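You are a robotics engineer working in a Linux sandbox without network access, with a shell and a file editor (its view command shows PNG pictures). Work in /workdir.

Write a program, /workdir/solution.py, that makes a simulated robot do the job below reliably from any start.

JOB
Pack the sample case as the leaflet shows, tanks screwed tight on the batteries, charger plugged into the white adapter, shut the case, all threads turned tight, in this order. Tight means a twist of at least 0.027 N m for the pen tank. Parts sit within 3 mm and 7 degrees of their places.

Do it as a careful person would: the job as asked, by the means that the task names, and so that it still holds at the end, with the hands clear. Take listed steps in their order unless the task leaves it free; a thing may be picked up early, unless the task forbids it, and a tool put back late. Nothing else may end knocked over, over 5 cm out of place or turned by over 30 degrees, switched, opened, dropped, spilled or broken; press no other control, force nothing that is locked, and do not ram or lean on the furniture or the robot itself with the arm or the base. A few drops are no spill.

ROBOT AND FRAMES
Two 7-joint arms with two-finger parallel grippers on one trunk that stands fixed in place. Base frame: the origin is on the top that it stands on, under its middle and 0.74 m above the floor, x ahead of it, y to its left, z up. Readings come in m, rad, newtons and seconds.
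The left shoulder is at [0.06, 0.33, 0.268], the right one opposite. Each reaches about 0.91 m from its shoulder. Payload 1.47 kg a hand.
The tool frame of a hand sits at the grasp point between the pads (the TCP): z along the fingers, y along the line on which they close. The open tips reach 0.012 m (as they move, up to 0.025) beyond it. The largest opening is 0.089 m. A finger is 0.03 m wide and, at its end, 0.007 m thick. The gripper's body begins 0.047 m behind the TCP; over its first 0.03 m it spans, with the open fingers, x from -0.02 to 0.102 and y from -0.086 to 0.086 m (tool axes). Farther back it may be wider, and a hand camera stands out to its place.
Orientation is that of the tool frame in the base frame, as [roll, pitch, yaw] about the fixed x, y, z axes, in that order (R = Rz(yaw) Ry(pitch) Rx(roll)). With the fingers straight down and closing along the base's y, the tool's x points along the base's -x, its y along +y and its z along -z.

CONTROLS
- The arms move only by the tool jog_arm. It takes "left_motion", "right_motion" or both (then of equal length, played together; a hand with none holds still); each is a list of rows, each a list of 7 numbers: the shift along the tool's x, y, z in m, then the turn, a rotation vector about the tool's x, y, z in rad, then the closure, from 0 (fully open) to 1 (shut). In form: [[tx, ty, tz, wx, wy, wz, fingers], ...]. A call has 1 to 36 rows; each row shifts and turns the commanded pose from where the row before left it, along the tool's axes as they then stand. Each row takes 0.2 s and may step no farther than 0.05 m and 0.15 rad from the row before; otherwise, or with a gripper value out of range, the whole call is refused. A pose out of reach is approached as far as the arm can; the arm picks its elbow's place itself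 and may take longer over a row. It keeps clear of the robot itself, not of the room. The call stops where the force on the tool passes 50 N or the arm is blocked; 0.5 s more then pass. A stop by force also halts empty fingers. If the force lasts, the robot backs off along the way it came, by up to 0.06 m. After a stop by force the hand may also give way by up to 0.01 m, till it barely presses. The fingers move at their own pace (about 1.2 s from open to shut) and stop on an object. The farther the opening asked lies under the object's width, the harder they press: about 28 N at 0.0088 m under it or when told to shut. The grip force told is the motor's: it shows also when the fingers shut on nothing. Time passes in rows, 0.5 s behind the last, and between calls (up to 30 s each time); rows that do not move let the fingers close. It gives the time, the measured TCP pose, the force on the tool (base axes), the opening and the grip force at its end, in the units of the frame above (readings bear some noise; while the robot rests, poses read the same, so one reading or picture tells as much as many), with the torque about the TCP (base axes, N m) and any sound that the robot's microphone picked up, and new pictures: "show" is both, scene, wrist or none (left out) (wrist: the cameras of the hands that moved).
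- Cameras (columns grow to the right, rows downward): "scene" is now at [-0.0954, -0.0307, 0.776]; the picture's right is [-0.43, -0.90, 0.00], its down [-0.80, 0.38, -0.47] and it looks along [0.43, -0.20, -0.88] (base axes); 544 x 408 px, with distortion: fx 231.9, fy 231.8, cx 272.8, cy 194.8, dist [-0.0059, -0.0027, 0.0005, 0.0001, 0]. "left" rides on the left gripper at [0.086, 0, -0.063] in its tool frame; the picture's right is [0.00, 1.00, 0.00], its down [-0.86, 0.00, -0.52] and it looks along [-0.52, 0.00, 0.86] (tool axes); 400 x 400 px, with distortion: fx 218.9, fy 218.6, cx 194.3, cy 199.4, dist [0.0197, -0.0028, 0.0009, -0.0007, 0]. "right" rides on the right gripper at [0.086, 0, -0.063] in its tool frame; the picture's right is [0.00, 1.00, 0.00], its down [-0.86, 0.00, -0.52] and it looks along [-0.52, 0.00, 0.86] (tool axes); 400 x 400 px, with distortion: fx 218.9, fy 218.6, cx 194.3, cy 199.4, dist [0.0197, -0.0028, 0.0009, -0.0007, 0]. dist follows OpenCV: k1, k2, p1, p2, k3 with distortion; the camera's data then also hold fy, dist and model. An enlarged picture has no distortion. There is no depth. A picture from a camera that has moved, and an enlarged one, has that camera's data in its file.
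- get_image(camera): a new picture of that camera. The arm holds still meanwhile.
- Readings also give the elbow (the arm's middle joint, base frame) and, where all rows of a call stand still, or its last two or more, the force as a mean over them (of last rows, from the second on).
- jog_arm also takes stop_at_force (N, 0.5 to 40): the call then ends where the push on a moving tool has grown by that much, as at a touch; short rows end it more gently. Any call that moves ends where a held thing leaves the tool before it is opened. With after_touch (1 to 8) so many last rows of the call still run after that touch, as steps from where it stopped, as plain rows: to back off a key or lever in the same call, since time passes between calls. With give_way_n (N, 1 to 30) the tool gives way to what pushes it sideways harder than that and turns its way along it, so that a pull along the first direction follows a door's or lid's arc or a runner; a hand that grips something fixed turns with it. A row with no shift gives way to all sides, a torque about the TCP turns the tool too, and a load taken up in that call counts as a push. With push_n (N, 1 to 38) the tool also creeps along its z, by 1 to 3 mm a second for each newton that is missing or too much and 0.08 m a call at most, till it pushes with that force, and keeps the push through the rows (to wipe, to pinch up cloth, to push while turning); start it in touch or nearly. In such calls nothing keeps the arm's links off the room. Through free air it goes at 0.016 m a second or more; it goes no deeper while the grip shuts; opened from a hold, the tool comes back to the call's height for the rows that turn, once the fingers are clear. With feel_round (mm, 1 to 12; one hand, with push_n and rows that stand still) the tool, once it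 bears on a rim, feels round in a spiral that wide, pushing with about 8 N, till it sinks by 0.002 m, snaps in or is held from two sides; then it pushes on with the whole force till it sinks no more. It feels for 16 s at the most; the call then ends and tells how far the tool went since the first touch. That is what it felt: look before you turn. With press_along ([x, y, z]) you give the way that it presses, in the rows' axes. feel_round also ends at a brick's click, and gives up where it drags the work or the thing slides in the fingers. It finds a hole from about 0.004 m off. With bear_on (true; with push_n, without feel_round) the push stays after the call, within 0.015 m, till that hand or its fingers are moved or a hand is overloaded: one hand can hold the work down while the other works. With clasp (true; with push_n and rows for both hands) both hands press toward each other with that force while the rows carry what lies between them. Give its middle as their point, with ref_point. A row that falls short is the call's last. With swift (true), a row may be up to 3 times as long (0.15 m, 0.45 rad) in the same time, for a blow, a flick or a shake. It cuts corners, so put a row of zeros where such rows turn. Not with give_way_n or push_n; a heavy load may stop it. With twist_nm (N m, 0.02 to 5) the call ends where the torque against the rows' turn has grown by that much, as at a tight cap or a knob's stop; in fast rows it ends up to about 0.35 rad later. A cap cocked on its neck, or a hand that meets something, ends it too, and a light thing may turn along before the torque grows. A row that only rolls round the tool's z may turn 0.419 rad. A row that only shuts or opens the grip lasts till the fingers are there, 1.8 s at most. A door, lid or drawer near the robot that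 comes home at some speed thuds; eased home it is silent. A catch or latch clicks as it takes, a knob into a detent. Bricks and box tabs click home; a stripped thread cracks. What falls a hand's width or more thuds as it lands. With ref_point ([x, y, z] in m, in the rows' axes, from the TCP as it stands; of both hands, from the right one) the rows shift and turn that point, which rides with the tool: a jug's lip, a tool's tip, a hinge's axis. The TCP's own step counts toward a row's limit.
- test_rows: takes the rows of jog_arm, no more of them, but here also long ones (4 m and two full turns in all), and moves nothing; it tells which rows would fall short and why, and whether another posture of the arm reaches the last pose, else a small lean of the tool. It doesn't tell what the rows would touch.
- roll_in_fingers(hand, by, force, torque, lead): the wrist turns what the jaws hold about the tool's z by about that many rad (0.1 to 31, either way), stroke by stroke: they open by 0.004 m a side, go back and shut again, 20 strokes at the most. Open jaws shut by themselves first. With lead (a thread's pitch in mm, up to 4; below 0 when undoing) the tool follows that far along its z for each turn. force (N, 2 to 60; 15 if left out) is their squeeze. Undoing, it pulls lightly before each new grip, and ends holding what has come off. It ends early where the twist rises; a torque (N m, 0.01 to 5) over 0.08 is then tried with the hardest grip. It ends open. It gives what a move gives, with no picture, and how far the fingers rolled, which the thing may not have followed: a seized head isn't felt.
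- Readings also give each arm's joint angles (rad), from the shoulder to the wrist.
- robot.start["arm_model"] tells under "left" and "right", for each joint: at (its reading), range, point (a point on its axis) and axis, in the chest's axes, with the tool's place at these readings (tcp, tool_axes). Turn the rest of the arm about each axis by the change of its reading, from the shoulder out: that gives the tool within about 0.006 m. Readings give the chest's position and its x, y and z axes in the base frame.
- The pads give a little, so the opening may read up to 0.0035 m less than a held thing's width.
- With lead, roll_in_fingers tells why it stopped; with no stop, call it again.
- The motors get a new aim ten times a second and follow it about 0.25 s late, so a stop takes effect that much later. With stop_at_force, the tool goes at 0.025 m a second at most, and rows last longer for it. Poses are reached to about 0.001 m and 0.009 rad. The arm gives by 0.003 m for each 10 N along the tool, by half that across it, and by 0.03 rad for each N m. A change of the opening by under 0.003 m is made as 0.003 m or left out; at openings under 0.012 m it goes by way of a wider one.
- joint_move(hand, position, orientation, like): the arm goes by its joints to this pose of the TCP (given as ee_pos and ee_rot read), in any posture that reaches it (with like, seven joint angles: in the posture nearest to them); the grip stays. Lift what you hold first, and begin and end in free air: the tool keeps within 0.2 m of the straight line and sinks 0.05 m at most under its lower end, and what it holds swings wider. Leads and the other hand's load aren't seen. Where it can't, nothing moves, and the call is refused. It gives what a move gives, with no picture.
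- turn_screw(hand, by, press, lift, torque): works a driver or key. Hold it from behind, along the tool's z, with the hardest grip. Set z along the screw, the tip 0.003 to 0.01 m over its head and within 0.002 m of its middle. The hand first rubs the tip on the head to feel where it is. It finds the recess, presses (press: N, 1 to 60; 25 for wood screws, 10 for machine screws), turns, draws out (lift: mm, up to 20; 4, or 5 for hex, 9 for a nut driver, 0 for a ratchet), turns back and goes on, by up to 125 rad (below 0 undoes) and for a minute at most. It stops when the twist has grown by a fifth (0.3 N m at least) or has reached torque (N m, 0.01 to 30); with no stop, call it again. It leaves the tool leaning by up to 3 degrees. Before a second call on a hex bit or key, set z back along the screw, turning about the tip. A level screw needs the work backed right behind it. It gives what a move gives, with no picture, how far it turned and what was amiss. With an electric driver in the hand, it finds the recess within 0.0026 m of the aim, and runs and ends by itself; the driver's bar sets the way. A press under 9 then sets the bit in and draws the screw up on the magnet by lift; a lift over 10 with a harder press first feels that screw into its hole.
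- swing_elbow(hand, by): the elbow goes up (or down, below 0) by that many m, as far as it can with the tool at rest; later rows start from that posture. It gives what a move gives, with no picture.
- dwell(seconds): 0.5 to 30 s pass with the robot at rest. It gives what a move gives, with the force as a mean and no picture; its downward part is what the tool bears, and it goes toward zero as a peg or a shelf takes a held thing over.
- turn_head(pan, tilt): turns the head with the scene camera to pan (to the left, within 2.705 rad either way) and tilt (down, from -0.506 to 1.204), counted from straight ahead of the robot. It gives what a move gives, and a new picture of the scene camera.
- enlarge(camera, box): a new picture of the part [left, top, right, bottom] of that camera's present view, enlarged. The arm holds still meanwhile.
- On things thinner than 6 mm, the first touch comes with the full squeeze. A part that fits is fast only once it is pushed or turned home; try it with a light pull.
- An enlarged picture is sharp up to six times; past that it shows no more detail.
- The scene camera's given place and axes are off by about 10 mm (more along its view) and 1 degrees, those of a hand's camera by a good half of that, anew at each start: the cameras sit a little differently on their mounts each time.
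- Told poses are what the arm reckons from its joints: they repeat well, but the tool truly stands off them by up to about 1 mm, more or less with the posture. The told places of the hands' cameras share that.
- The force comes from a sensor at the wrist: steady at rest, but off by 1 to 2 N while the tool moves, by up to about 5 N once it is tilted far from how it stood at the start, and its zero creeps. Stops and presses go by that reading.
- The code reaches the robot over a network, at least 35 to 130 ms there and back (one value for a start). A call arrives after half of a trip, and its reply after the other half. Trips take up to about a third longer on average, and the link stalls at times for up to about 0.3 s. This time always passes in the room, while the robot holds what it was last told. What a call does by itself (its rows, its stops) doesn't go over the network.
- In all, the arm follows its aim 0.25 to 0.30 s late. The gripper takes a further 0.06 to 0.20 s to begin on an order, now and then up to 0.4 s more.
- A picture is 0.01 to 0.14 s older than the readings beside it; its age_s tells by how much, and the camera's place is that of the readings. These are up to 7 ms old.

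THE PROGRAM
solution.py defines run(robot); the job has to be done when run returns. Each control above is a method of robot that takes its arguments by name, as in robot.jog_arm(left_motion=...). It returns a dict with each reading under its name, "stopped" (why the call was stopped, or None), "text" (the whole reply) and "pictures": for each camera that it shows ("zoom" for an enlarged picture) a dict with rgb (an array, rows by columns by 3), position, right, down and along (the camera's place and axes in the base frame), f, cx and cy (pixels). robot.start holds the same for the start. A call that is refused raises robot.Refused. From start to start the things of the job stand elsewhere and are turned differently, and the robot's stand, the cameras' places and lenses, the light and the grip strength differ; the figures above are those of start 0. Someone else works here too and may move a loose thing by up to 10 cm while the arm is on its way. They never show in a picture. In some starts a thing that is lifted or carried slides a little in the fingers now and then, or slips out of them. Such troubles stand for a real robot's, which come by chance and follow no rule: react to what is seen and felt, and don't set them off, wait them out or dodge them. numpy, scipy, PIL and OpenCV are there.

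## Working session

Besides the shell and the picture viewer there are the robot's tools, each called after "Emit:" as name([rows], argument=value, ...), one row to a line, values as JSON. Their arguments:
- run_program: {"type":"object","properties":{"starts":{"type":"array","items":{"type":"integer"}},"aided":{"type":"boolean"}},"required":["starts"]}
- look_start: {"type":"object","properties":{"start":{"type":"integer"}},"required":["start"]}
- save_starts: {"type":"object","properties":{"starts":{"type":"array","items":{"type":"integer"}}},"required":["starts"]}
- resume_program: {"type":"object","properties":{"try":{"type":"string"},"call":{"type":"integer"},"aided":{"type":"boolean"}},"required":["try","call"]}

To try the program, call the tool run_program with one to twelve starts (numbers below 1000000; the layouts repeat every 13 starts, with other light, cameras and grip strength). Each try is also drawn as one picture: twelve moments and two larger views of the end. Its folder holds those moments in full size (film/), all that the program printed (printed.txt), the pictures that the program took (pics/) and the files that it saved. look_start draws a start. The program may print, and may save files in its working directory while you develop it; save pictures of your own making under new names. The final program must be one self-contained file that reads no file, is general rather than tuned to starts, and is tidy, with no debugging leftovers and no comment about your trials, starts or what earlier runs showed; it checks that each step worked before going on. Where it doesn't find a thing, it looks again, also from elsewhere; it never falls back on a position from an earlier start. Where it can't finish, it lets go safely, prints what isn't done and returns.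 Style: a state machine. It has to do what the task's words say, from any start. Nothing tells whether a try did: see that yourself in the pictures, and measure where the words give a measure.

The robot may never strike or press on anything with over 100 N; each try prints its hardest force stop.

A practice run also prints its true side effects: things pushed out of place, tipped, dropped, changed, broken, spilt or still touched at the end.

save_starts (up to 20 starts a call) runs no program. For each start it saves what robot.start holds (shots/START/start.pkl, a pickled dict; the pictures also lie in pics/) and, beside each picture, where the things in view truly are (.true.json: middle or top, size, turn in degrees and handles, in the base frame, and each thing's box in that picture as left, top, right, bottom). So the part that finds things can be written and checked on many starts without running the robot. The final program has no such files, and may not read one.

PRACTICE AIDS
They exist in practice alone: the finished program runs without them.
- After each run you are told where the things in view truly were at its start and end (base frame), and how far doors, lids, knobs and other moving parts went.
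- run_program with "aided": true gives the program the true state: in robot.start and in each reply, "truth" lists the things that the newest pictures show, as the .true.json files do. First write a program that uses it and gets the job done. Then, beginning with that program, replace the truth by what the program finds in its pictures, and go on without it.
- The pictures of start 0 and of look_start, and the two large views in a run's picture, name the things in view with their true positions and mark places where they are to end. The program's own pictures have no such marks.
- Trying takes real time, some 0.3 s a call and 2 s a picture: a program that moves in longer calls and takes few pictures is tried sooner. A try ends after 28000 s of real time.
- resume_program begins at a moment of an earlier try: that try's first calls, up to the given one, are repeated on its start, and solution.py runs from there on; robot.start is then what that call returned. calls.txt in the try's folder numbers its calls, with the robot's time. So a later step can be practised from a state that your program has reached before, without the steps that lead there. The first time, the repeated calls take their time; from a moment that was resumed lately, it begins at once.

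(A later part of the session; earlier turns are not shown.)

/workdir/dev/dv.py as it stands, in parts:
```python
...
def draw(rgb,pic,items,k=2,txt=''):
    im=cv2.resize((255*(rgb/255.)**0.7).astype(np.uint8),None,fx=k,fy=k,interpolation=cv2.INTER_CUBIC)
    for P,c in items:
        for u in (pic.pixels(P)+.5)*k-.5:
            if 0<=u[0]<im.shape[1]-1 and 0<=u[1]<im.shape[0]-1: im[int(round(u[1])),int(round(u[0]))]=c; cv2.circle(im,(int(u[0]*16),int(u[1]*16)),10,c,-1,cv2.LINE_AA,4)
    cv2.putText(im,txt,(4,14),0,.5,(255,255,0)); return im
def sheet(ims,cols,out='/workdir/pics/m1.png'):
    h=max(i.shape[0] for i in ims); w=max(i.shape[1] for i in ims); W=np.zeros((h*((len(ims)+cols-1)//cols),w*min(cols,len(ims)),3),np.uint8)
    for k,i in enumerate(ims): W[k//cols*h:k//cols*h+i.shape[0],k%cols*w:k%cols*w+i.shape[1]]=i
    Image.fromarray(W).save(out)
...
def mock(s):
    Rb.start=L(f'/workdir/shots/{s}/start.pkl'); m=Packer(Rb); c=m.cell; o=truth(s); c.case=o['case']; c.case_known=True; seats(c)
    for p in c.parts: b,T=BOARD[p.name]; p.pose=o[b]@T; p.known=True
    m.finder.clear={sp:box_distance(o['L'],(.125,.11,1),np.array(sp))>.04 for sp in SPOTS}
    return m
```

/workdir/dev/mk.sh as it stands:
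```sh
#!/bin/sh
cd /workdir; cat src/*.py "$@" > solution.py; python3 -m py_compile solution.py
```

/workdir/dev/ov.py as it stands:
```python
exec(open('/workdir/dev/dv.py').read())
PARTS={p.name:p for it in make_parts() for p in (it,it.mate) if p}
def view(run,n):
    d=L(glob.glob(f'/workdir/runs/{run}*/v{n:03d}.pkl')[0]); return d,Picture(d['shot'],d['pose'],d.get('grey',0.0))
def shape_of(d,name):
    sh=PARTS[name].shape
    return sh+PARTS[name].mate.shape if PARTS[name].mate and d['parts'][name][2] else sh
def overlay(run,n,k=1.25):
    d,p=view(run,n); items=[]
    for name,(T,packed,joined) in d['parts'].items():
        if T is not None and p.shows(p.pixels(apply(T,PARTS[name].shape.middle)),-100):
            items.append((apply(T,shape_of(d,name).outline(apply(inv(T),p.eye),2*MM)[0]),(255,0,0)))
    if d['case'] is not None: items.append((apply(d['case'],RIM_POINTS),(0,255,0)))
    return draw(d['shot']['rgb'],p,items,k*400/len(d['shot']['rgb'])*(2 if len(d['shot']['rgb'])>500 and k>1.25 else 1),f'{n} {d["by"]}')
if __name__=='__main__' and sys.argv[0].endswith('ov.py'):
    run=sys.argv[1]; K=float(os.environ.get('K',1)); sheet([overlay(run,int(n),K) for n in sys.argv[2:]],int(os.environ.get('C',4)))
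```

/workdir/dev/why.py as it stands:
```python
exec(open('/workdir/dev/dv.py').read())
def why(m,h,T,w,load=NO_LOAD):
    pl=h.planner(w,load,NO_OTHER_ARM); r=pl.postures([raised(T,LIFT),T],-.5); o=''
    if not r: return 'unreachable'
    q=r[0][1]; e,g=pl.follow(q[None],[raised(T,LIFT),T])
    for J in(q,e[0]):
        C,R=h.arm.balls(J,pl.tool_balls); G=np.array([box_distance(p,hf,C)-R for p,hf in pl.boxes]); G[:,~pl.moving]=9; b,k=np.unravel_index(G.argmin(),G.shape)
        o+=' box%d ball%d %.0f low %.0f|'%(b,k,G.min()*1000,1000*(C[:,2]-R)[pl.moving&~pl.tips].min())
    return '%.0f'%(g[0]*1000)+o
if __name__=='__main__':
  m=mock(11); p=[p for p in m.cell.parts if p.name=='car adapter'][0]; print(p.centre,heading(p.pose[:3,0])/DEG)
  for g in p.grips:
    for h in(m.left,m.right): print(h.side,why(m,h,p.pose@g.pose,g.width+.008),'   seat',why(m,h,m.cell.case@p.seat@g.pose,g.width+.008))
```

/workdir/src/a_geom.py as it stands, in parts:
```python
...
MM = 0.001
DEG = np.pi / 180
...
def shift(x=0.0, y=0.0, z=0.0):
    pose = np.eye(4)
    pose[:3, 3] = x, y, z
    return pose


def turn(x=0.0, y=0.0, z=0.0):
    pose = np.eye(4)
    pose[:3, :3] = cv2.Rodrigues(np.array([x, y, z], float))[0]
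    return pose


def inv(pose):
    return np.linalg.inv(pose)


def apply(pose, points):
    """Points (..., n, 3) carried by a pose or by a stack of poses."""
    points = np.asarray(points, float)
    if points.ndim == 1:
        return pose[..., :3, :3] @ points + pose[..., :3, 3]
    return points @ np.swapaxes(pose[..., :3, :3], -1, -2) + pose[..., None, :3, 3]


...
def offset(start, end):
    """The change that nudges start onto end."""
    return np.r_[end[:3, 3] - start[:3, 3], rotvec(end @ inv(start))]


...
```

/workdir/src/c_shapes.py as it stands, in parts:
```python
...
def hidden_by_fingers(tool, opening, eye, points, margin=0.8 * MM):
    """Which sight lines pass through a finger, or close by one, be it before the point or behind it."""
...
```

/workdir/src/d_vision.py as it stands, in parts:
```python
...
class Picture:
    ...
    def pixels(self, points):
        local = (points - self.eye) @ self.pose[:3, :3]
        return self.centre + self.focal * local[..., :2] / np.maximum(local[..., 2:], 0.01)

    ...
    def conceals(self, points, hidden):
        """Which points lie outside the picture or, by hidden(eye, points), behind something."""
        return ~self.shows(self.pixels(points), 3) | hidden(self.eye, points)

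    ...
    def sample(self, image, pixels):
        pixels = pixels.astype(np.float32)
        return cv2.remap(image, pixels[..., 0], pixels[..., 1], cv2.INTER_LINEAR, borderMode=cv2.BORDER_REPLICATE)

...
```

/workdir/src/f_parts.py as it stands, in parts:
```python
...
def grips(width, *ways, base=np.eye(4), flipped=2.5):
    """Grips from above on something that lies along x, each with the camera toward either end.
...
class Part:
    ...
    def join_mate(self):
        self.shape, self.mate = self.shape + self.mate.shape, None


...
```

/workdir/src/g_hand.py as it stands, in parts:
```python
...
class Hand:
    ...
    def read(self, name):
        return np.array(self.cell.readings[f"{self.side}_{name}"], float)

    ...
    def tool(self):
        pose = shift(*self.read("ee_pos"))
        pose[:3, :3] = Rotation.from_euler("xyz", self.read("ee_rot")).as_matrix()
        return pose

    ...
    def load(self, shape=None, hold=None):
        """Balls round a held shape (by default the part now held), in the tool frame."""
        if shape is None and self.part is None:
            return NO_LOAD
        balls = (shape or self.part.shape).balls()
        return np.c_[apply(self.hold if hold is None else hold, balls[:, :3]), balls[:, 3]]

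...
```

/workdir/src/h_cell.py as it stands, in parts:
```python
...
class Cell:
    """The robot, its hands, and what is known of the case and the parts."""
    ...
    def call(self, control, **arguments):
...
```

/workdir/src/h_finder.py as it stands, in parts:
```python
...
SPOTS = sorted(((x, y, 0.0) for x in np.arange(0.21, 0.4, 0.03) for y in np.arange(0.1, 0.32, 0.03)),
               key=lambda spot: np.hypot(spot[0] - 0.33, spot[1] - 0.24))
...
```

View /workdir/pics/m1.png

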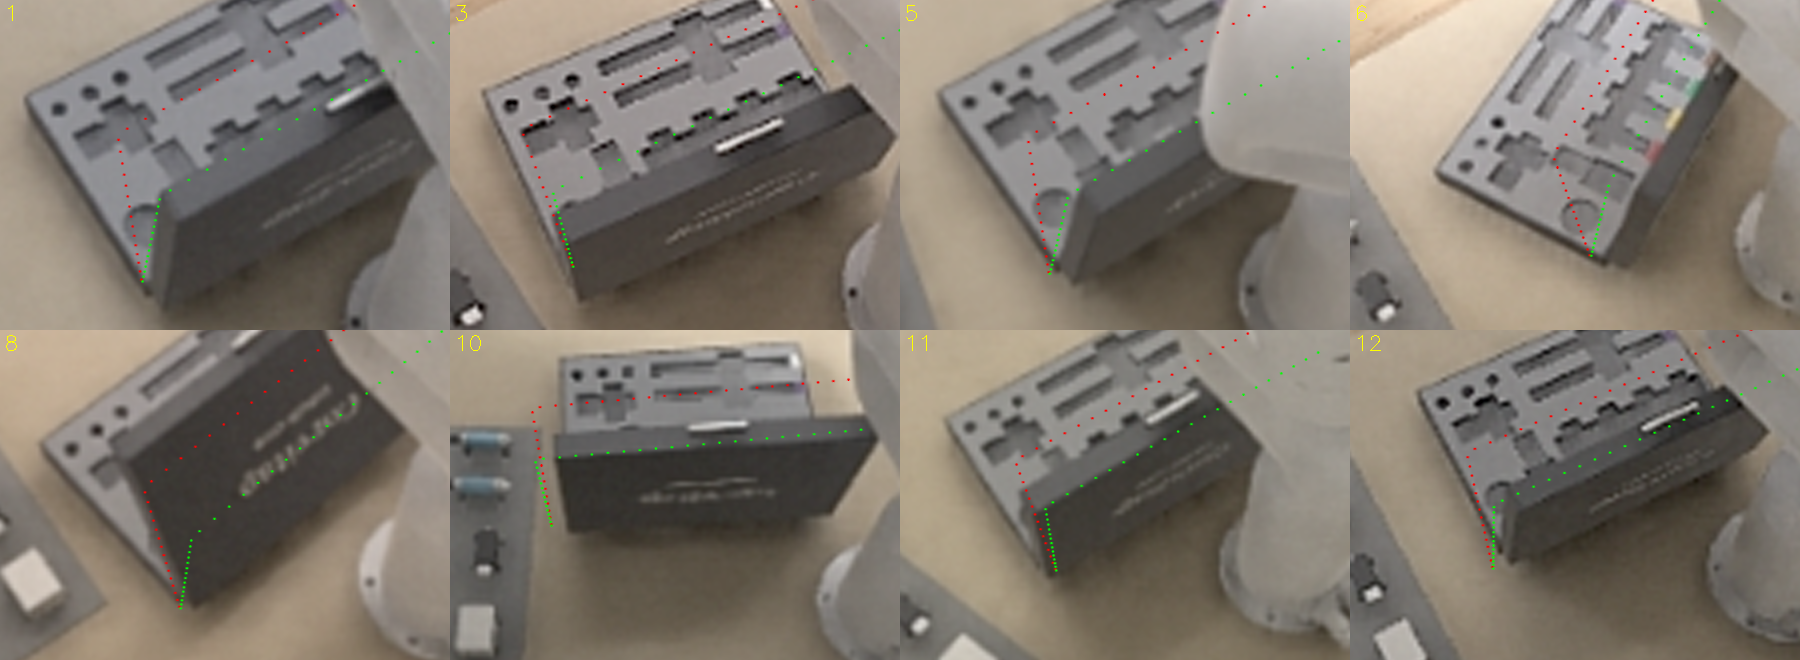

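```bash
cd /workdir; cat > dev/e8.py <<'EOF'
import pickle
np.set_printoptions(precision=2,suppress=True,linewidth=170)
def run(robot):
    st=dict(robot.start); st0=pickle.load(open('/workdir/shots/8/start.pkl','rb'))
    robot.start=st0; c=Cell(robot); c.readings.update({k:v for k,v in st.items() if k not in('pictures','arm_model')})
    c.case=shift(.262,-.259,.026)@turn(z=9*DEG); L,R=c.hands['left'],c.hands['right']
    def go(J,like=True):
        T=R.arm.tool(J)
        try: c.call('joint_move',hand='right',position=T[:3,3].tolist(),orientation=Rotation.from_matrix(T[:3,:3]).as_euler('xyz').tolist(),**({'like':J.tolist()} if like else {})); return str(R.read('joint angles'))
        except Trouble as e: return 'REF'
    A=np.array([.86,.1,-1.55,2.0,.1,1.3,2.4]); go(A); B=np.array([.4,-.3,-1,2,0,1.3,2.4])
    for J in [B,(A+B)/2,A*.75+B*.25,B+[0,.4,0,0,0,0,0],B+[.46,0,-.55,0,0,0,0],B+[-.6,0,.6,0,0,0,0],B+[0,0,0,.4,0,0,0],B+[0,0,0,0,0,0,-1]]:
        print(J,R.arm.tool(J)[:3,3],go(J)); go(A)
    print('nolike',go(B,False))
EOF
dev/mk.sh dev/e8.py
```

```text
(no output)
```

Emit:
resume_program(try="026_start34", call=324)

```text
start 34: the program ran to its end; ended at 575 s after 18 calls; force stops 0; side effects: sc bottle cherry is still touched; picture: runs/030_start34/film.png
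truly, at the start (base frame, m): sample case middle [0.262, -0.259, 0.013], turned 99.0 degrees; white pen battery middle [0.402, -0.574, 0.02], turned 171.0 degrees; purple pen battery middle [0.352, -0.566, 0.02], turned 171.0 degrees; tobacco sample bottle middle [0.235, -0.6, 0.02], turned -99.0 degrees; menthol sample bottle middle [0.25, -0.501, 0.02], turned -99.0 degrees; vanilla sample bottle middle [0.227, -0.649, 0.02], turned -99.0 degrees; cherry sample bottle middle [0.242, -0.55, 0.02], turned -99.0 degrees; white mains adapter middle [0.224, -0.063, 0.02], turned 93.0 degrees; car adapter middle [0.213, 0.035, 0.02], turned -177.0 degrees; spare coil middle [0.281, 0.015, 0.02], turned 93.0 degrees; spare coil middle [0.279, 0.055, 0.02], turned 93.0 degrees; spare coil middle [0.276, 0.095, 0.02], turned 93.0 degrees; seal tin middle [0.366, 0.076, 0.014], turned 93.0 degrees; pen tank middle [0.417, -0.033, 0.02], turned -177.0 degrees; pen tank middle [0.367, -0.036, 0.02], turned -177.0 degrees; plug-in charger middle [0.298, -0.059, 0.02], turned 93.0 degrees
truly, at the end (base frame, m): sample case middle [0.262, -0.259, 0.013], turned 99.0 degrees; white pen battery middle [0.337, -0.32, 0.025], turned -171.0 degrees; purple pen battery middle [0.305, -0.325, 0.025], turned -171.0 degrees; cherry sample bottle middle [0.418, -0.568, 0.277], turned -80.0 degrees; white mains adapter middle [0.199, -0.21, 0.027], turned 99.0 degrees; car adapter middle [0.277, -0.175, 0.027], turned -171.0 degrees; spare coil middle [0.281, 0.015, 0.02], turned 93.0 degrees; spare coil middle [0.279, 0.055, 0.02], turned 93.0 degrees; spare coil middle [0.276, 0.095, 0.02], turned 93.0 degrees; seal tin middle [0.366, 0.076, 0.014], turned 93.0 degrees; pen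 tank middle [0.325, -0.251, 0.025], turned 9.0 degrees; pen tank middle [0.294, -0.256, 0.025], turned 9.0 degrees; plug-in charger middle [0.231, -0.205, 0.027], turned 99.0 degrees; parts board middle [0.293, -0.588, 0.009], turned 81.0 degrees; sample case lid middle [0.165, -0.275, 0.117], turned to 84.5 degrees (shut 0.0, open 100.0)
truly, parts that move: sample case lid turns from 0 (shut) to 100 (open) degrees: 84.5 at the start, 84.5 to 84.5 on the way, 84.5 at the end
[ 0.4 -0.3 -1.   2.   0.   1.3  2.4] [ 0.42 -0.57  0.3 ] REF
[ 0.63 -0.1  -1.27  2.    0.05  1.3   2.4 ] [ 0.41 -0.58  0.25] [ 0.56 -0.09 -1.21  2.    0.07  1.3   2.39]
[ 0.74  0.   -1.41  2.    0.08  1.3   2.4 ] [ 0.41 -0.59  0.23] [ 0.7  -0.02 -1.36  2.    0.07  1.3   2.41]
[ 0.4  0.1 -1.   2.   0.   1.3  2.4] [ 0.41 -0.58  0.21] [ 0.39  0.1  -0.99  2.    0.    1.3   2.4 ]
[ 0.86 -0.3  -1.55  2.    0.    1.3   2.4 ] [ 0.4  -0.6   0.24] [ 0.85 -0.26 -1.56  2.    0.05  1.3   2.36]
[-0.2 -0.3 -0.4  2.   0.   1.3  2.4] [ 0.41 -0.57  0.35] REF
[ 0.4 -0.3 -1.   2.4  0.   1.3  2.4] [ 0.32 -0.47  0.16] REF
[ 0.4 -0.3 -1.   2.   0.   1.3  1.4] [ 0.42 -0.57  0.3 ] REF
nolike [-0.78 -0.14  0.04  1.99  0.26  1.34  2.18]
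```

```bash
cd /workdir && cat > dev/e8.py <<'EOF'
def run(robot):
    for pan,tilt in((-1.9,.15),(-2.6,.3),(1.7,.2)): robot.turn_head(pan=pan,tilt=tilt)
EOF
dev/mk.sh dev/e8.py
```

```text
(no output)
```

Emit:
resume_program(try="026_start34", call=324)

```text
start 34: the program ran to its end; ended at 564 s after 3 calls; force stops 0; side effects: sc bottle cherry is still touched; picture: runs/031_start34/film.png
truly, at the start (base frame, m): sample case middle [0.262, -0.259, 0.013], turned 99.0 degrees; white pen battery middle [0.402, -0.574, 0.02], turned 171.0 degrees; purple pen battery middle [0.352, -0.566, 0.02], turned 171.0 degrees; tobacco sample bottle middle [0.235, -0.6, 0.02], turned -99.0 degrees; menthol sample bottle middle [0.25, -0.501, 0.02], turned -99.0 degrees; vanilla sample bottle middle [0.227, -0.649, 0.02], turned -99.0 degrees; cherry sample bottle middle [0.242, -0.55, 0.02], turned -99.0 degrees; white mains adapter middle [0.224, -0.063, 0.02], turned 93.0 degrees; car adapter middle [0.213, 0.035, 0.02], turned -177.0 degrees; spare coil middle [0.281, 0.015, 0.02], turned 93.0 degrees; spare coil middle [0.279, 0.055, 0.02], turned 93.0 degrees; spare coil middle [0.276, 0.095, 0.02], turned 93.0 degrees; seal tin middle [0.366, 0.076, 0.014], turned 93.0 degrees; pen tank middle [0.417, -0.033, 0.02], turned -177.0 degrees; pen tank middle [0.367, -0.036, 0.02], turned -177.0 degrees; plug-in charger middle [0.298, -0.059, 0.02], turned 93.0 degrees
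truly, at the end (base frame, m): sample case middle [0.262, -0.259, 0.013], turned 99.0 degrees; tobacco sample bottle middle [0.235, -0.6, 0.02], turned -99.0 degrees; menthol sample bottle middle [0.25, -0.501, 0.02], turned -99.0 degrees; vanilla sample bottle middle [0.227, -0.649, 0.02], turned -99.0 degrees; cherry sample bottle middle [0.242, -0.551, 0.069], turned -99.0 degrees; white mains adapter middle [0.199, -0.21, 0.027], turned 99.0 degrees; car adapter middle [0.277, -0.175, 0.027], turned -171.0 degrees; spare coil middle [0.281, 0.015, 0.02], turned 93.0 degrees; spare coil middle [0.279, 0.055, 0.02], turned 93.0 degrees; spare coil middle [0.276, 0.095, 0.02], turned 93.0 degrees; seal tin middle [0.366, 0.076, 0.014], turned 93.0 degrees; pen tank middle [0.325, -0.251, 0.025], turned 9.0 degrees; pen tank middle [0.294, -0.256, 0.025], turned 9.0 degrees; plug-in charger middle [0.231, -0.205, 0.027], turned 99.0 degrees; parts board middle [0.293, -0.588, 0.009], turned 81.0 degrees; sample case lid middle [0.165, -0.275, 0.117], turned to 84.5 degrees (shut 0.0, open 100.0)
truly, parts that move: sample case lid turns from 0 (shut) to 100 (open) degrees: 84.5 at the start, 84.5 to 84.5 on the way, 84.5 at the end
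```

```bash
cd /workdir && python3 - <<'EOF'
from PIL import Image
import glob
fs=sorted(glob.glob('runs/031_start34/pics/*scene.png'))[-3:]; print(fs)
W=Image.new('RGB',(544*3,408))
for k,f in enumerate(fs): W.paste(Image.open(f),(k*544,0))
W.save('pics/m1.png')
EOF
```

```text
['runs/031_start34/pics/363_scene.png', 'runs/031_start34/pics/364_scene.png', 'runs/031_start34/pics/365_scene.png']
```

View /workdir/pics/m1.png

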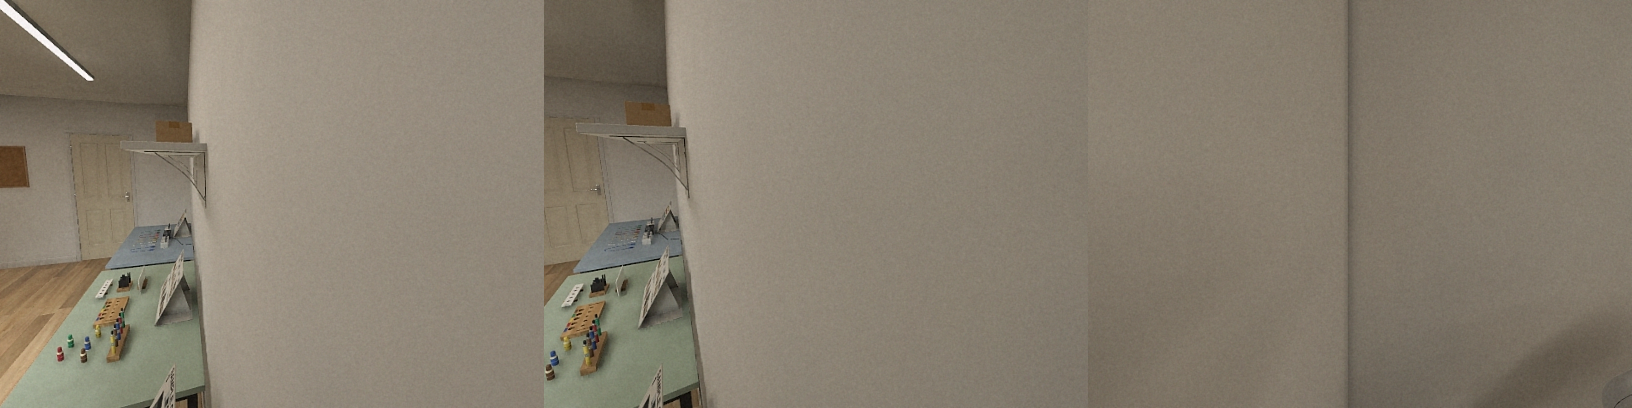

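```bash
cd /workdir && for s in 26 27 32 37; do echo $s; grep -B3 "TROUBLE" runs/026_start$s/log.txt | grep -v "slid?" | cut -c1-120 | tail -n +1 | head -$([ $s = 26 -o $s = 37 ] && echo 26 || echo 5); done; grep -B12 -A14 TROUBLE runs/026_start29/log.txt | grep -v slid | cut -c1-100
```

```text
26
PICK tank 2 [call 146, t 254, real 435]
    v27 pick tank 2 right 0 1.17
    v28 resting tank 2 0.23 0.24
  TROUBLE the tank 2 is not where it was [call 150]
--
        true white mains  [-0.28  0.14  0.29] tilt 89 vs 89.56
PICK white adapter [call 307, t 520, real 773]
    v50 pick white adapter left 0 3.73
  TROUBLE joint_move was refused: it found no way there; nothing moved [call 309]
--
    v80 pick tin left 0 2.38
    v81 resting tin 0.99 1.0
PLACE tin [call 518, t 800, real 1052]
  TROUBLE the case is not where it was [call 521]
--
    v101    still 0.0 [ 0.  0. -0. -0. -0.  0.]
    v101 held coil 3 0.0 0.0 [ 0.  0.  0. -0. -0.  0.]
        true spare coil [ 2.79  0.44 -1.55] tilt 1 vs 0.21
  TROUBLE the coil 3 is not made out in the left hand [call 656]
--
    v104    still 0.0 [-0.  0. -0.  0. -0.  0.]
    v104 held coil 3 0.0 0.0 [-0.  0. -0.  0. -0.  0.]
        true spare coil [ 2.88 -0.05 -2.1 ] tilt 1 vs 0.3
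  TROUBLE the coil 3 is not made out in the left hand [call 664]
27
    v75 pick tin left 0 2.64
    v76 resting tin 0.98 1.0
PLACE tin [call 455, t 727, real 987]
  TROUBLE the case is not where it was [call 458]
RECOVER tin [call 458, t 731, real 991]
32
    v68 pick brown bottle right 0 2.39
    v69 resting brown bottle 0.85 0.94
PLACE brown bottle [call 416, t 664, real 987]
  TROUBLE the case is not where it was [call 419]
RECOVER brown bottle [call 419, t 666, real 990]
37
    v72 pick tin left 0 2.59
    v73 resting tin 0.98 1.0
PLACE tin [call 439, t 723, real 1029]
  TROUBLE the case is not where it was [call 442]
RECOVER tin [call 442, t 726, real 1033]
SEARCH tin [call 444, t 729, real 1035]
PLACE tin [call 453, t 738, real 1048]
  TROUBLE the case is not where it was [call 458]
RECOVER tin [call 458, t 750, real 1059]
SEARCH tin [call 461, t 753, real 1062]
PLACE tin [call 470, t 763, real 1075]
  TROUBLE the case is not where it was [call 475]
--
PLACE tin [call 487, t 788, real 1104]
    [491] stop joint_move: stopped (left hand): the held thing left the tool; the commanded pose is now the measured one
    [491] heard thud
  TROUBLE the tin slipped out of the left hand [call 491]
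--
    v80 pick tin left 0 2.27
    v81 resting tin 0.96 0.76
PLACE tin [call 512, t 827, real 1145]
  TROUBLE the case is not where it was [call 515]
    v86 held coil 2 0.57 0.38 [-2.63  0.11 -8.1   0.02  1.31 -0.01]
        true spare coil [ 5.   -0.18  6.67] tilt 1 vs 1.26
    v86 seat coil 2 [ 0.55 -1.26 12.01] [-0.4  0.2  0. ]
    v86 seat coil 2 [-0.77  0.43 12.18] [-1.   0.5  1.2]
    v86 seat coil 2 [ 0.12  1.35 12.06] [0.  0.3 0.3]
    v86 seat coil 2 [ 0.92 -0.4  12.15] [-0.3  0.7  0.6]
    v86 seat coil 2 [-1.61  0.66 11.94] [-0.5 -0.2  0.4]
    v86 seat coil 2 [-0.29 -1.16 12.07] [0.  0.1 0.3]
    v86 seat coil 2 [ 0.99  2.17 12.06] [-0.9 -0.1  0.4]
  TROUBLE the coil 2 does not go into its pocket [call 551]
RECOVER coil 2 [call 551, t 829, real 1170]
PLACE coil 2 [call 553, t 832, real 1174]
    v88    still 0.35 [-1.3  -0.07  0.2  -0.   -0.02  0.  ]
    v88 held coil 2 0.81 0.82 [ 0.83 -0.07  7.87 -0.09 -2.04  0.03]
        true spare coil [ 3.23 -0.21 -1.99] tilt 1 vs 1.72
    v89    still 0.64 [ 0.42  0.03 -0.26 -0.    0.01 -0.  ]
    v89 held coil 2 1.0 1.0 [ 3.58 -0.02 -3.46 -0.06  6.59  0.03]
        true spare coil [0.21 0.54 0.37] tilt 1 vs 6.62
```

```bash
cd /workdir && python3 - <<'EOF'
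__name__='x'
exec(open('/workdir/dev/ov.py').read())
sheet([overlay('026_start'+r,n,1) for r,n in (('27',77),('37',74),('32',70),('26',82),('26',28),('26',100),('26',101),('29',85),('29',86),('29',89))],5)
EOF
grep -A3 "TROUBLE the tin slipped" runs/026_start37/log.txt | head -2; grep -A22 "TROUBLE the tin slipped" runs/026_start37/log.txt | grep -E "find|rest"; grep -A6 "TROUBLE the tank 2" runs/026_start26/log.txt runs/026_start31/log.txt | grep -E "find|rest"
```

```text
  TROUBLE the tin slipped out of the left hand [call 491]
RECOVER tin [call 491, t 798, real 1116]
    v80 find tin [0.58]
    v81 resting tin 0.96 0.76
runs/026_start26/log.txt-    v29 find tank 2 [0.82 0.23 0.23 0.19]
runs/026_start26/log.txt-    v30 resting tank 2 0.88 0.87
runs/026_start31/log.txt-    v25 find tank 2 [0.73 0.2  0.16 0.14]
runs/026_start31/log.txt-    v26 resting tank 2 0.92 0.88
```

View /workdir/pics/m1.png

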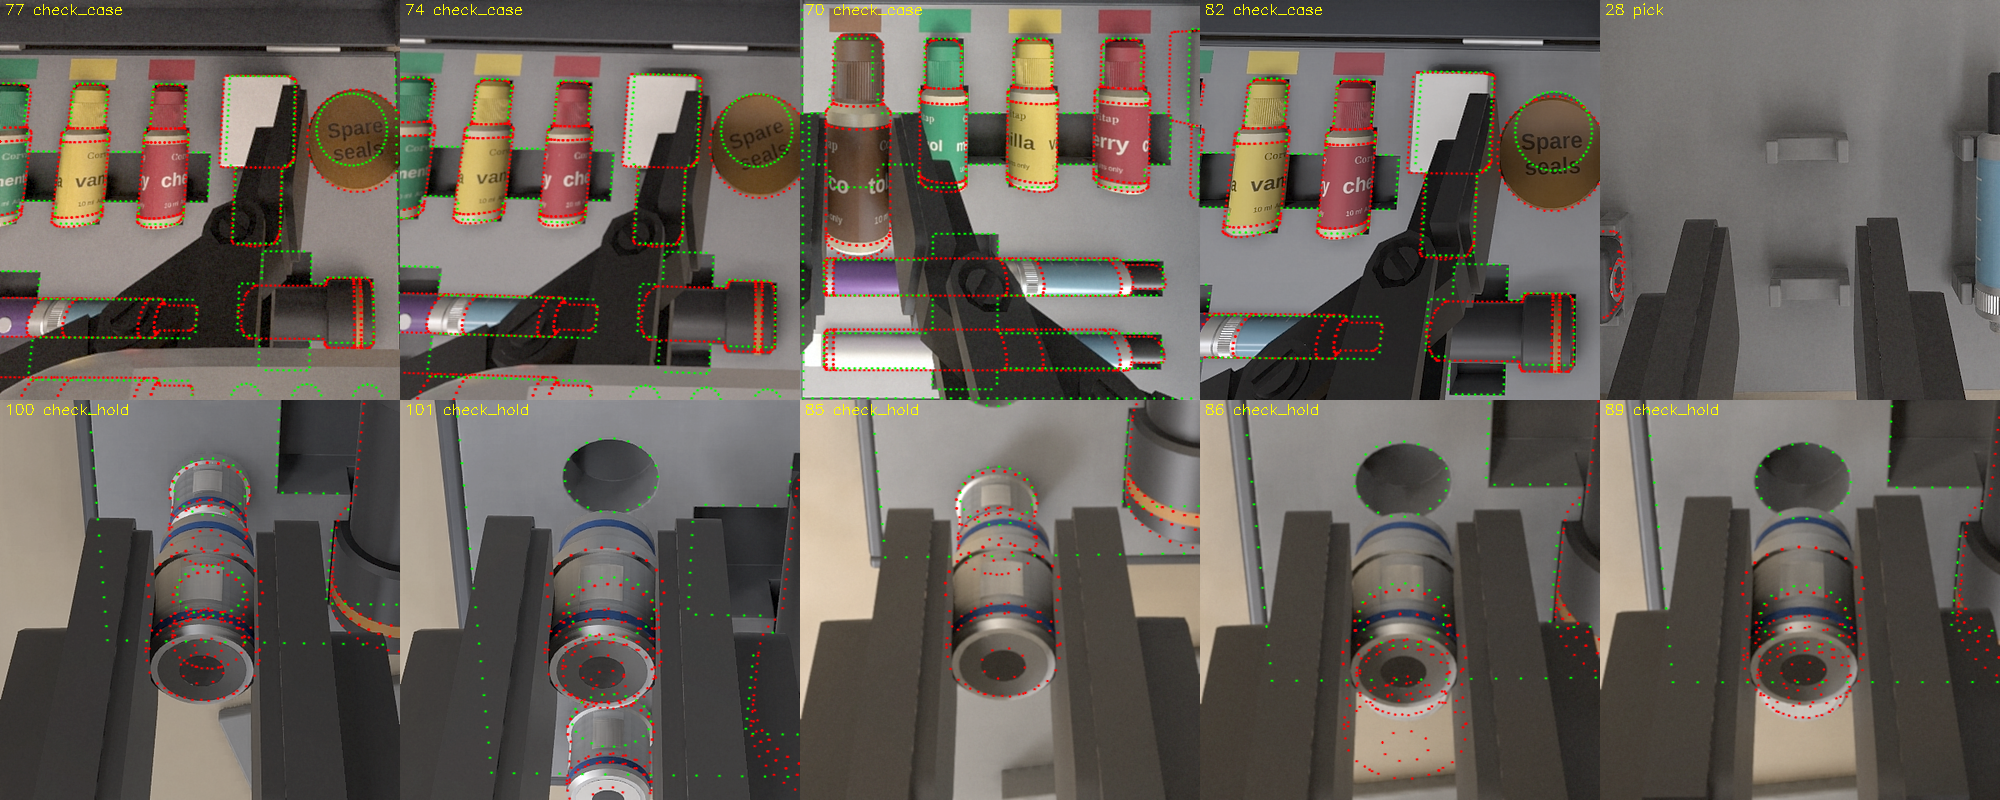

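```bash
cd /workdir && cat > dev/t23.py <<'EOF'
__name__='x'
exec(open('/workdir/dev/ov.py').read())
np.set_printoptions(precision=1,suppress=True)
KEY={'tank':'tank','battery':'battery','car':'car','charger':'charger','white adapter':'mains','bottle':'bottle','tin':'tin','coil':'coil'}
def true_of(d,name,near):
    k=[v for kk,v in KEY.items() if kk in name][0]; T=[t for t in d['truth'] or [] if k in t['name']]
    t=min(T,key=lambda t:np.linalg.norm(near-t['centre']),default=None)
    return t if t and np.linalg.norm(near-t['centre'])<.07 else None
if sys.argv[0].endswith('t23.py'):
  n=0
  for run in sys.argv[1:]:
   for r in sorted(glob.glob(f'/workdir/runs/{run}*')):
    last={}
    for f in sorted(glob.glob(r+'/v*.pkl')):
        d=L(f)
        for s,(tool,op,name,hold) in d['hands'].items():
            if not name: last.pop(s,None); continue
            if s!=d['side']: continue
            t=true_of(d,name,tool[:3,3])
            if not t: continue
            c=apply(inv(tool),t['centre'])*1e3; key=name
            if s not in last or last[s][0]!=key:
                m=apply(hold,PARTS[name].shape.middle)*1e3; last[s]=(key,m,hold,'grasp'); n+=1
            tilt=np.degrees(np.arccos(abs((tool@last[s][2])[2,0]))); dt=min(t['tilt'],180-t['tilt'])-tilt
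            if np.linalg.norm((c-last[s][1])[[0,2]])>1.8:
                print(r[-11:],d['n'],name,s[0],last[s][3],'moved',c-last[s][1],'dtilt %.0f'%dt,'down',-tool[2,:3])
            last[s]=(key,c,last[s][2],d['by'])
  print(n,'holds')
EOF
python3 dev/t23.py 025 026
```

```text
/025_start3 53 yellow bottle r grasp moved [-0.6 -0.2  2.5] dtilt -4 down [-0.5  0.   0.9]
/025_start3 67 brown bottle r overview moved [-0.6 -0.2  2. ] dtilt -6 down [-0.5 -0.   0.9]
026_start26 15 white battery r grasp moved [-5.8  0.5 -2.5] dtilt 0 down [-0.9  0.   0.5]
026_start26 77 brown bottle r grasp moved [ 0.5 -0.   1.9] dtilt 0 down [-0.5  0.   0.9]
026_start26 82 tin l grasp moved [-1.5 -1.   2.8] dtilt -0 down [-0.6 -0.   0.8]
026_start27 47 white adapter l grasp moved [-0.7  0.6  1.8] dtilt -0 down [0.6 0.  0.8]
026_start27 77 tin l grasp moved [-0.5  0.7  2.7] dtilt 1 down [-0.6 -0.   0.8]
026_start27 85 tin l check_case moved [-0.1  0.3 -1.9] dtilt 1 down [-0.6  0.   0.8]
026_start28 16 tank 1 l check_hold moved [2.  0.3 0.9] dtilt 0 down [-0.   0.8  0.6]
026_start28 44 white adapter l grasp moved [-1.3 -0.3  2.6] dtilt 1 down [0.5 0.  0.9]
026_start29 46 charger l grasp moved [ 1.9 -0.4 -0.6] dtilt -0 down [0.6 0.  0.8]
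026_start29 74 tin l grasp moved [-1.3 -0.3  2.1] dtilt 1 down [-0.6  0.   0.8]
026_start29 87 coil 2 l check_hold moved [-1.  -0.1 -1.8] dtilt -0 down [ 0. -0.  1.]
026_start31 76 tin l grasp moved [-1.3  0.2  2.5] dtilt 1 down [-0.6  0.   0.8]
026_start32 40 car adapter r grasp moved [ 2.   0.2 -0.2] dtilt 0 down [-0.4 -0.   0.9]
026_start32 55 red bottle r grasp moved [-0.1  0.6  2.1] dtilt -3 down [-0.5  0.   0.9]
026_start32 96 coil 3 l grasp moved [-1.3  0.2  1.3] dtilt -0 down [-0. -0.  1.]
026_start34 44 white adapter l grasp moved [-0.4 -0.3  1.9] dtilt -0 down [0.6 0.  0.8]
026_start34 46 charger l grasp moved [-1.9 -0.2  2.1] dtilt 3 down [0.6 0.  0.8]
026_start37 25 tank 2 r grasp moved [-1.2 -0.   1.5] dtilt 2 down [-0.9  0.   0.5]
026_start37 44 white adapter l grasp moved [-0.7  0.5  1.7] dtilt 2 down [ 0.6 -0.   0.8]
026_start37 74 tin l grasp moved [-1.8 -0.7  2.3] dtilt 2 down [-0.6  0.   0.8]
026_start38 34 purple battery r joined_pose moved [-1.  -0.1  2.4] dtilt -0 down [-0.4 -0.   0.9]
026_start38 74 tin l grasp moved [-1.5 -0.2  3. ] dtilt 1 down [-0.6  0.   0.8]
185 holds
```

```bash
cd /workdir
cat > dev/t24.py <<'EOF'
__name__='x'
exec(open('/workdir/dev/ov.py').read())
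__name__='x'; exec(open('/workdir/dev/why.py').read())
d,p=view('026_start36',48); m=mock(10); c=m.cell; c.case=d['case']; part=c.items[3]; part.join_mate()
hold=d['hands']['left'][3]; print([ (offset(inv(g.pose),hold)*[1e3,1e3,1e3,57,57,57]).round(1) for g in part.grips])
for H in (inv(part.grips[0].pose),inv(part.grips[1].pose),hold):
    T=c.case@part.seat@inv(H); print(why(m,m.left,T,.02,m.left.load(part.shape,H)))
ims=[]
for run in ('026_start30','026_start33','026_start26'):
  n=[f for f in sorted(glob.glob(f'/workdir/runs/{run}/v*.pkl'))[:14] if len(L(f)['shot']['rgb'])>500][2]
  d,p=view(run,L(n)['n'])
  detail = np.abs(cv2.GaussianBlur(p.tones, (0, 0), 2) - cv2.GaussianBlur(p.tones, (0, 0), 5)).max(2)
  disc = np.array([(x, y, 0) for x in range(-40, 41, 2) for y in range(-40, 41, 2) if np.hypot(x, y) <= 40]) * MM
  it=[]; vals=[]
  for sp in SPOTS:
    hid=p.conceals(sp+disc[::10],lambda e,q:hidden_by_fingers(d['tool'],d['opening'],e,q,.002)).any(); v=p.sample(detail,p.pixels(sp+disc)[None]).max()
    it.append((np.array([sp]),(0,0,255) if hid else (0,255,0) if v<.02 else (255,0,0))); vals+=[] if hid else [v]
  print(np.sort(vals)[:8]); ims.append(draw(d['shot']['rgb'],p,it,.8,run))
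sheet(ims,3)
EOF
grep -B8 -m1 TROUBLE runs/026_start36/log.txt | cut -c1-120; python3 dev/t24.py
```

```text
    v48 held charger 0.88 0.91 [-0.34 -0.06  0.71  0.1   2.67 -0.12]
        true plug-in char [ 0.43  0.52 -0.33] tilt 3 vs 1.69
    v48 resting white adapter 0.95 0.81
    v48 plug misfit [24.1  -0.41 -0.79] [-0.4  -2.21 -0.18]
    v48 entered [-7.12 -0.1   0.07] [-0.4  1.1  1.6]
    [303] heard snap
    v48 pushed [ 0.49 -0.07 -0.09] [0.  0.7 1.6] ['snap']
PLACE charger [call 304, t 536, real 826]
  TROUBLE the left hand finds no free posture [call 309]
[array([-1.5, -0. ,  2.3,  0. , -6.8,  0. ]), array([ 0.2, -0. ,  0.4,  0. ,  0.2,  0. ]), array([   3.2,   -0. ,    2.3,   10.6,    0. , -178.8]), array([   1.5,   -0. ,    0.4,   -0.3,    0. , -179.1])]
12 box6 ball55 19 low 98| box6 ball55 12 low 48|
11 box6 ball55 18 low 95| box6 ball55 11 low 45|
11 box6 ball55 18 low 95| box6 ball55 11 low 45|
[0.0112 0.0112 0.0269 0.0321 0.0426 0.0471 0.0471 0.0534]
[0.0488 0.0538 0.0538 0.0657 0.0843 0.0853 0.0871 0.0871]
[0.0054 0.0071 0.008  0.008  0.0092 0.0095 0.0102 0.0102]
```

View /workdir/pics/m1.png

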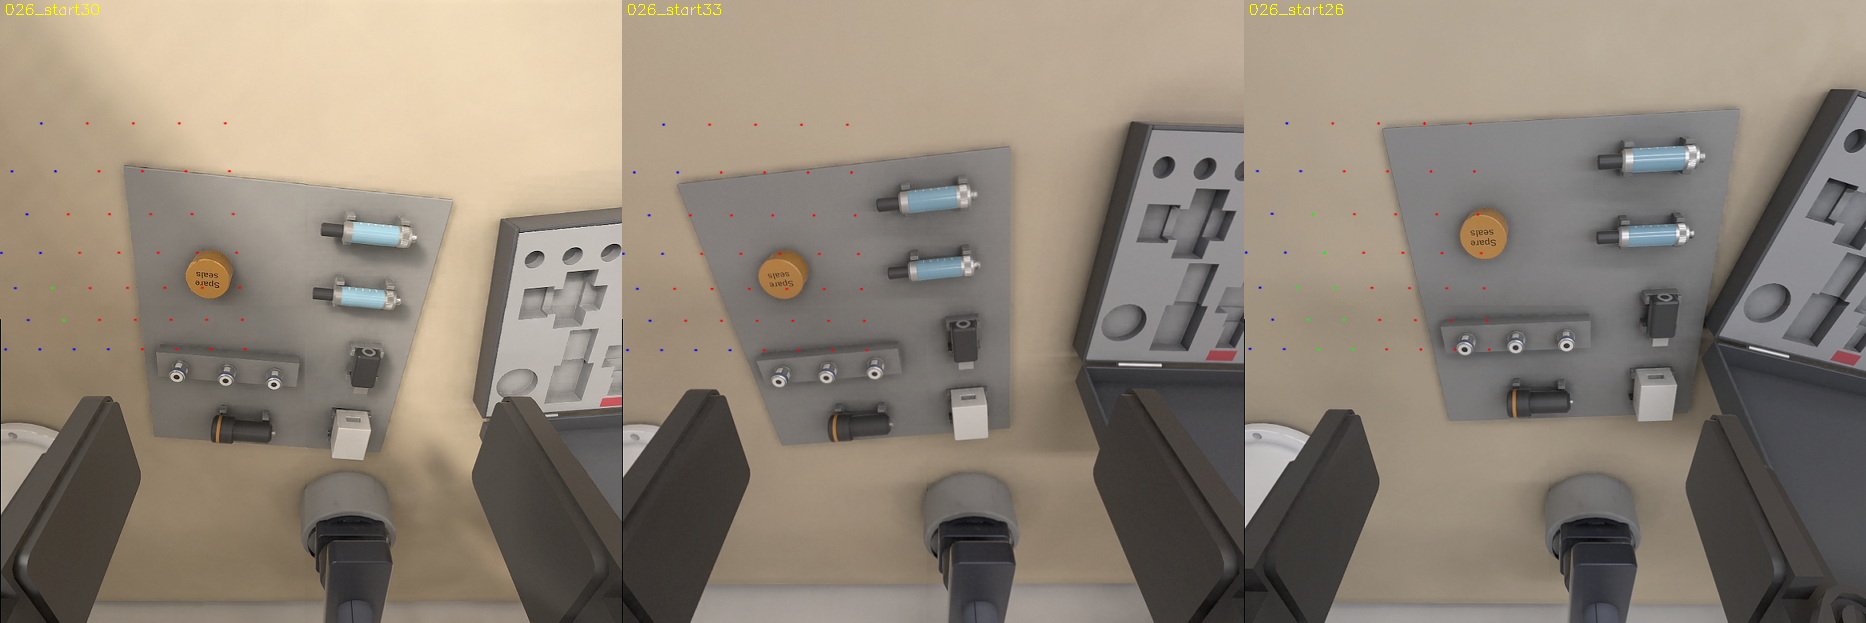

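```bash
cd /workdir && cat > dev/t24.py <<'EOF'
__name__='x'
exec(open('/workdir/dev/ov.py').read())
ims=[]
for run,ns,k in(('026_start26',(20,28,29,30),'tank'),('026_start31',(19,24,25,26),'tank'),('026_start37',(73,80,81),'tin')):
    for n in ns:
        d,p=view(run,n); print(run,n,d['call'],[(t['centre'],t.get('yaw'),t.get('tilt')) for t in d['truth'] if k in t['name']])
    ims+=[overlay(run,ns[-2],.8),overlay(run,ns[-1],.8)]
sheet(ims,6)
print(d['truth'][0].keys())
EOF
python3 dev/t24.py
```

```text
026_start26 20 105 [([0.372, -0.016, 0.02], -177.0, 90), ([0.34, 0.035, 0.125], 179.0, 55)]
026_start26 28 150 [([0.372, -0.016, 0.02], -177.0, 90), ([0.356, -0.243, 0.025], -15.0, 90)]
026_start26 29 161 [([0.372, -0.016, 0.02], -177.0, 90), ([0.356, -0.243, 0.025], -15.0, 90)]
026_start26 30 167 [([0.372, -0.016, 0.02], -177.0, 90), ([0.356, -0.243, 0.025], -15.0, 90)]
026_start31 19 97 [([0.34, -0.033, 0.02], 171.0, 90), ([0.34, 0.041, 0.129], 180.0, 55)]
026_start31 24 135 [([0.34, -0.033, 0.02], 171.0, 90), ([0.332, -0.281, 0.025], 4.0, 90)]
026_start31 25 145 [([0.34, -0.033, 0.02], 171.0, 90), ([0.332, -0.281, 0.025], 4.0, 90)]
026_start31 26 151 [([0.34, -0.033, 0.02], 171.0, 90), ([0.332, -0.281, 0.025], 4.0, 90)]
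026_start37 73 434 [([0.268, 0.111, 0.014], 105.0, 0)]
026_start37 80 501 [([0.204, -0.094, 0.012], -82.0, 171)]
026_start37 81 507 [([0.204, -0.094, 0.012], -82.0, 171)]
dict_keys(['name', 'centre', 'size', 'yaw', 'tilt', 'foot_top_z'])
```

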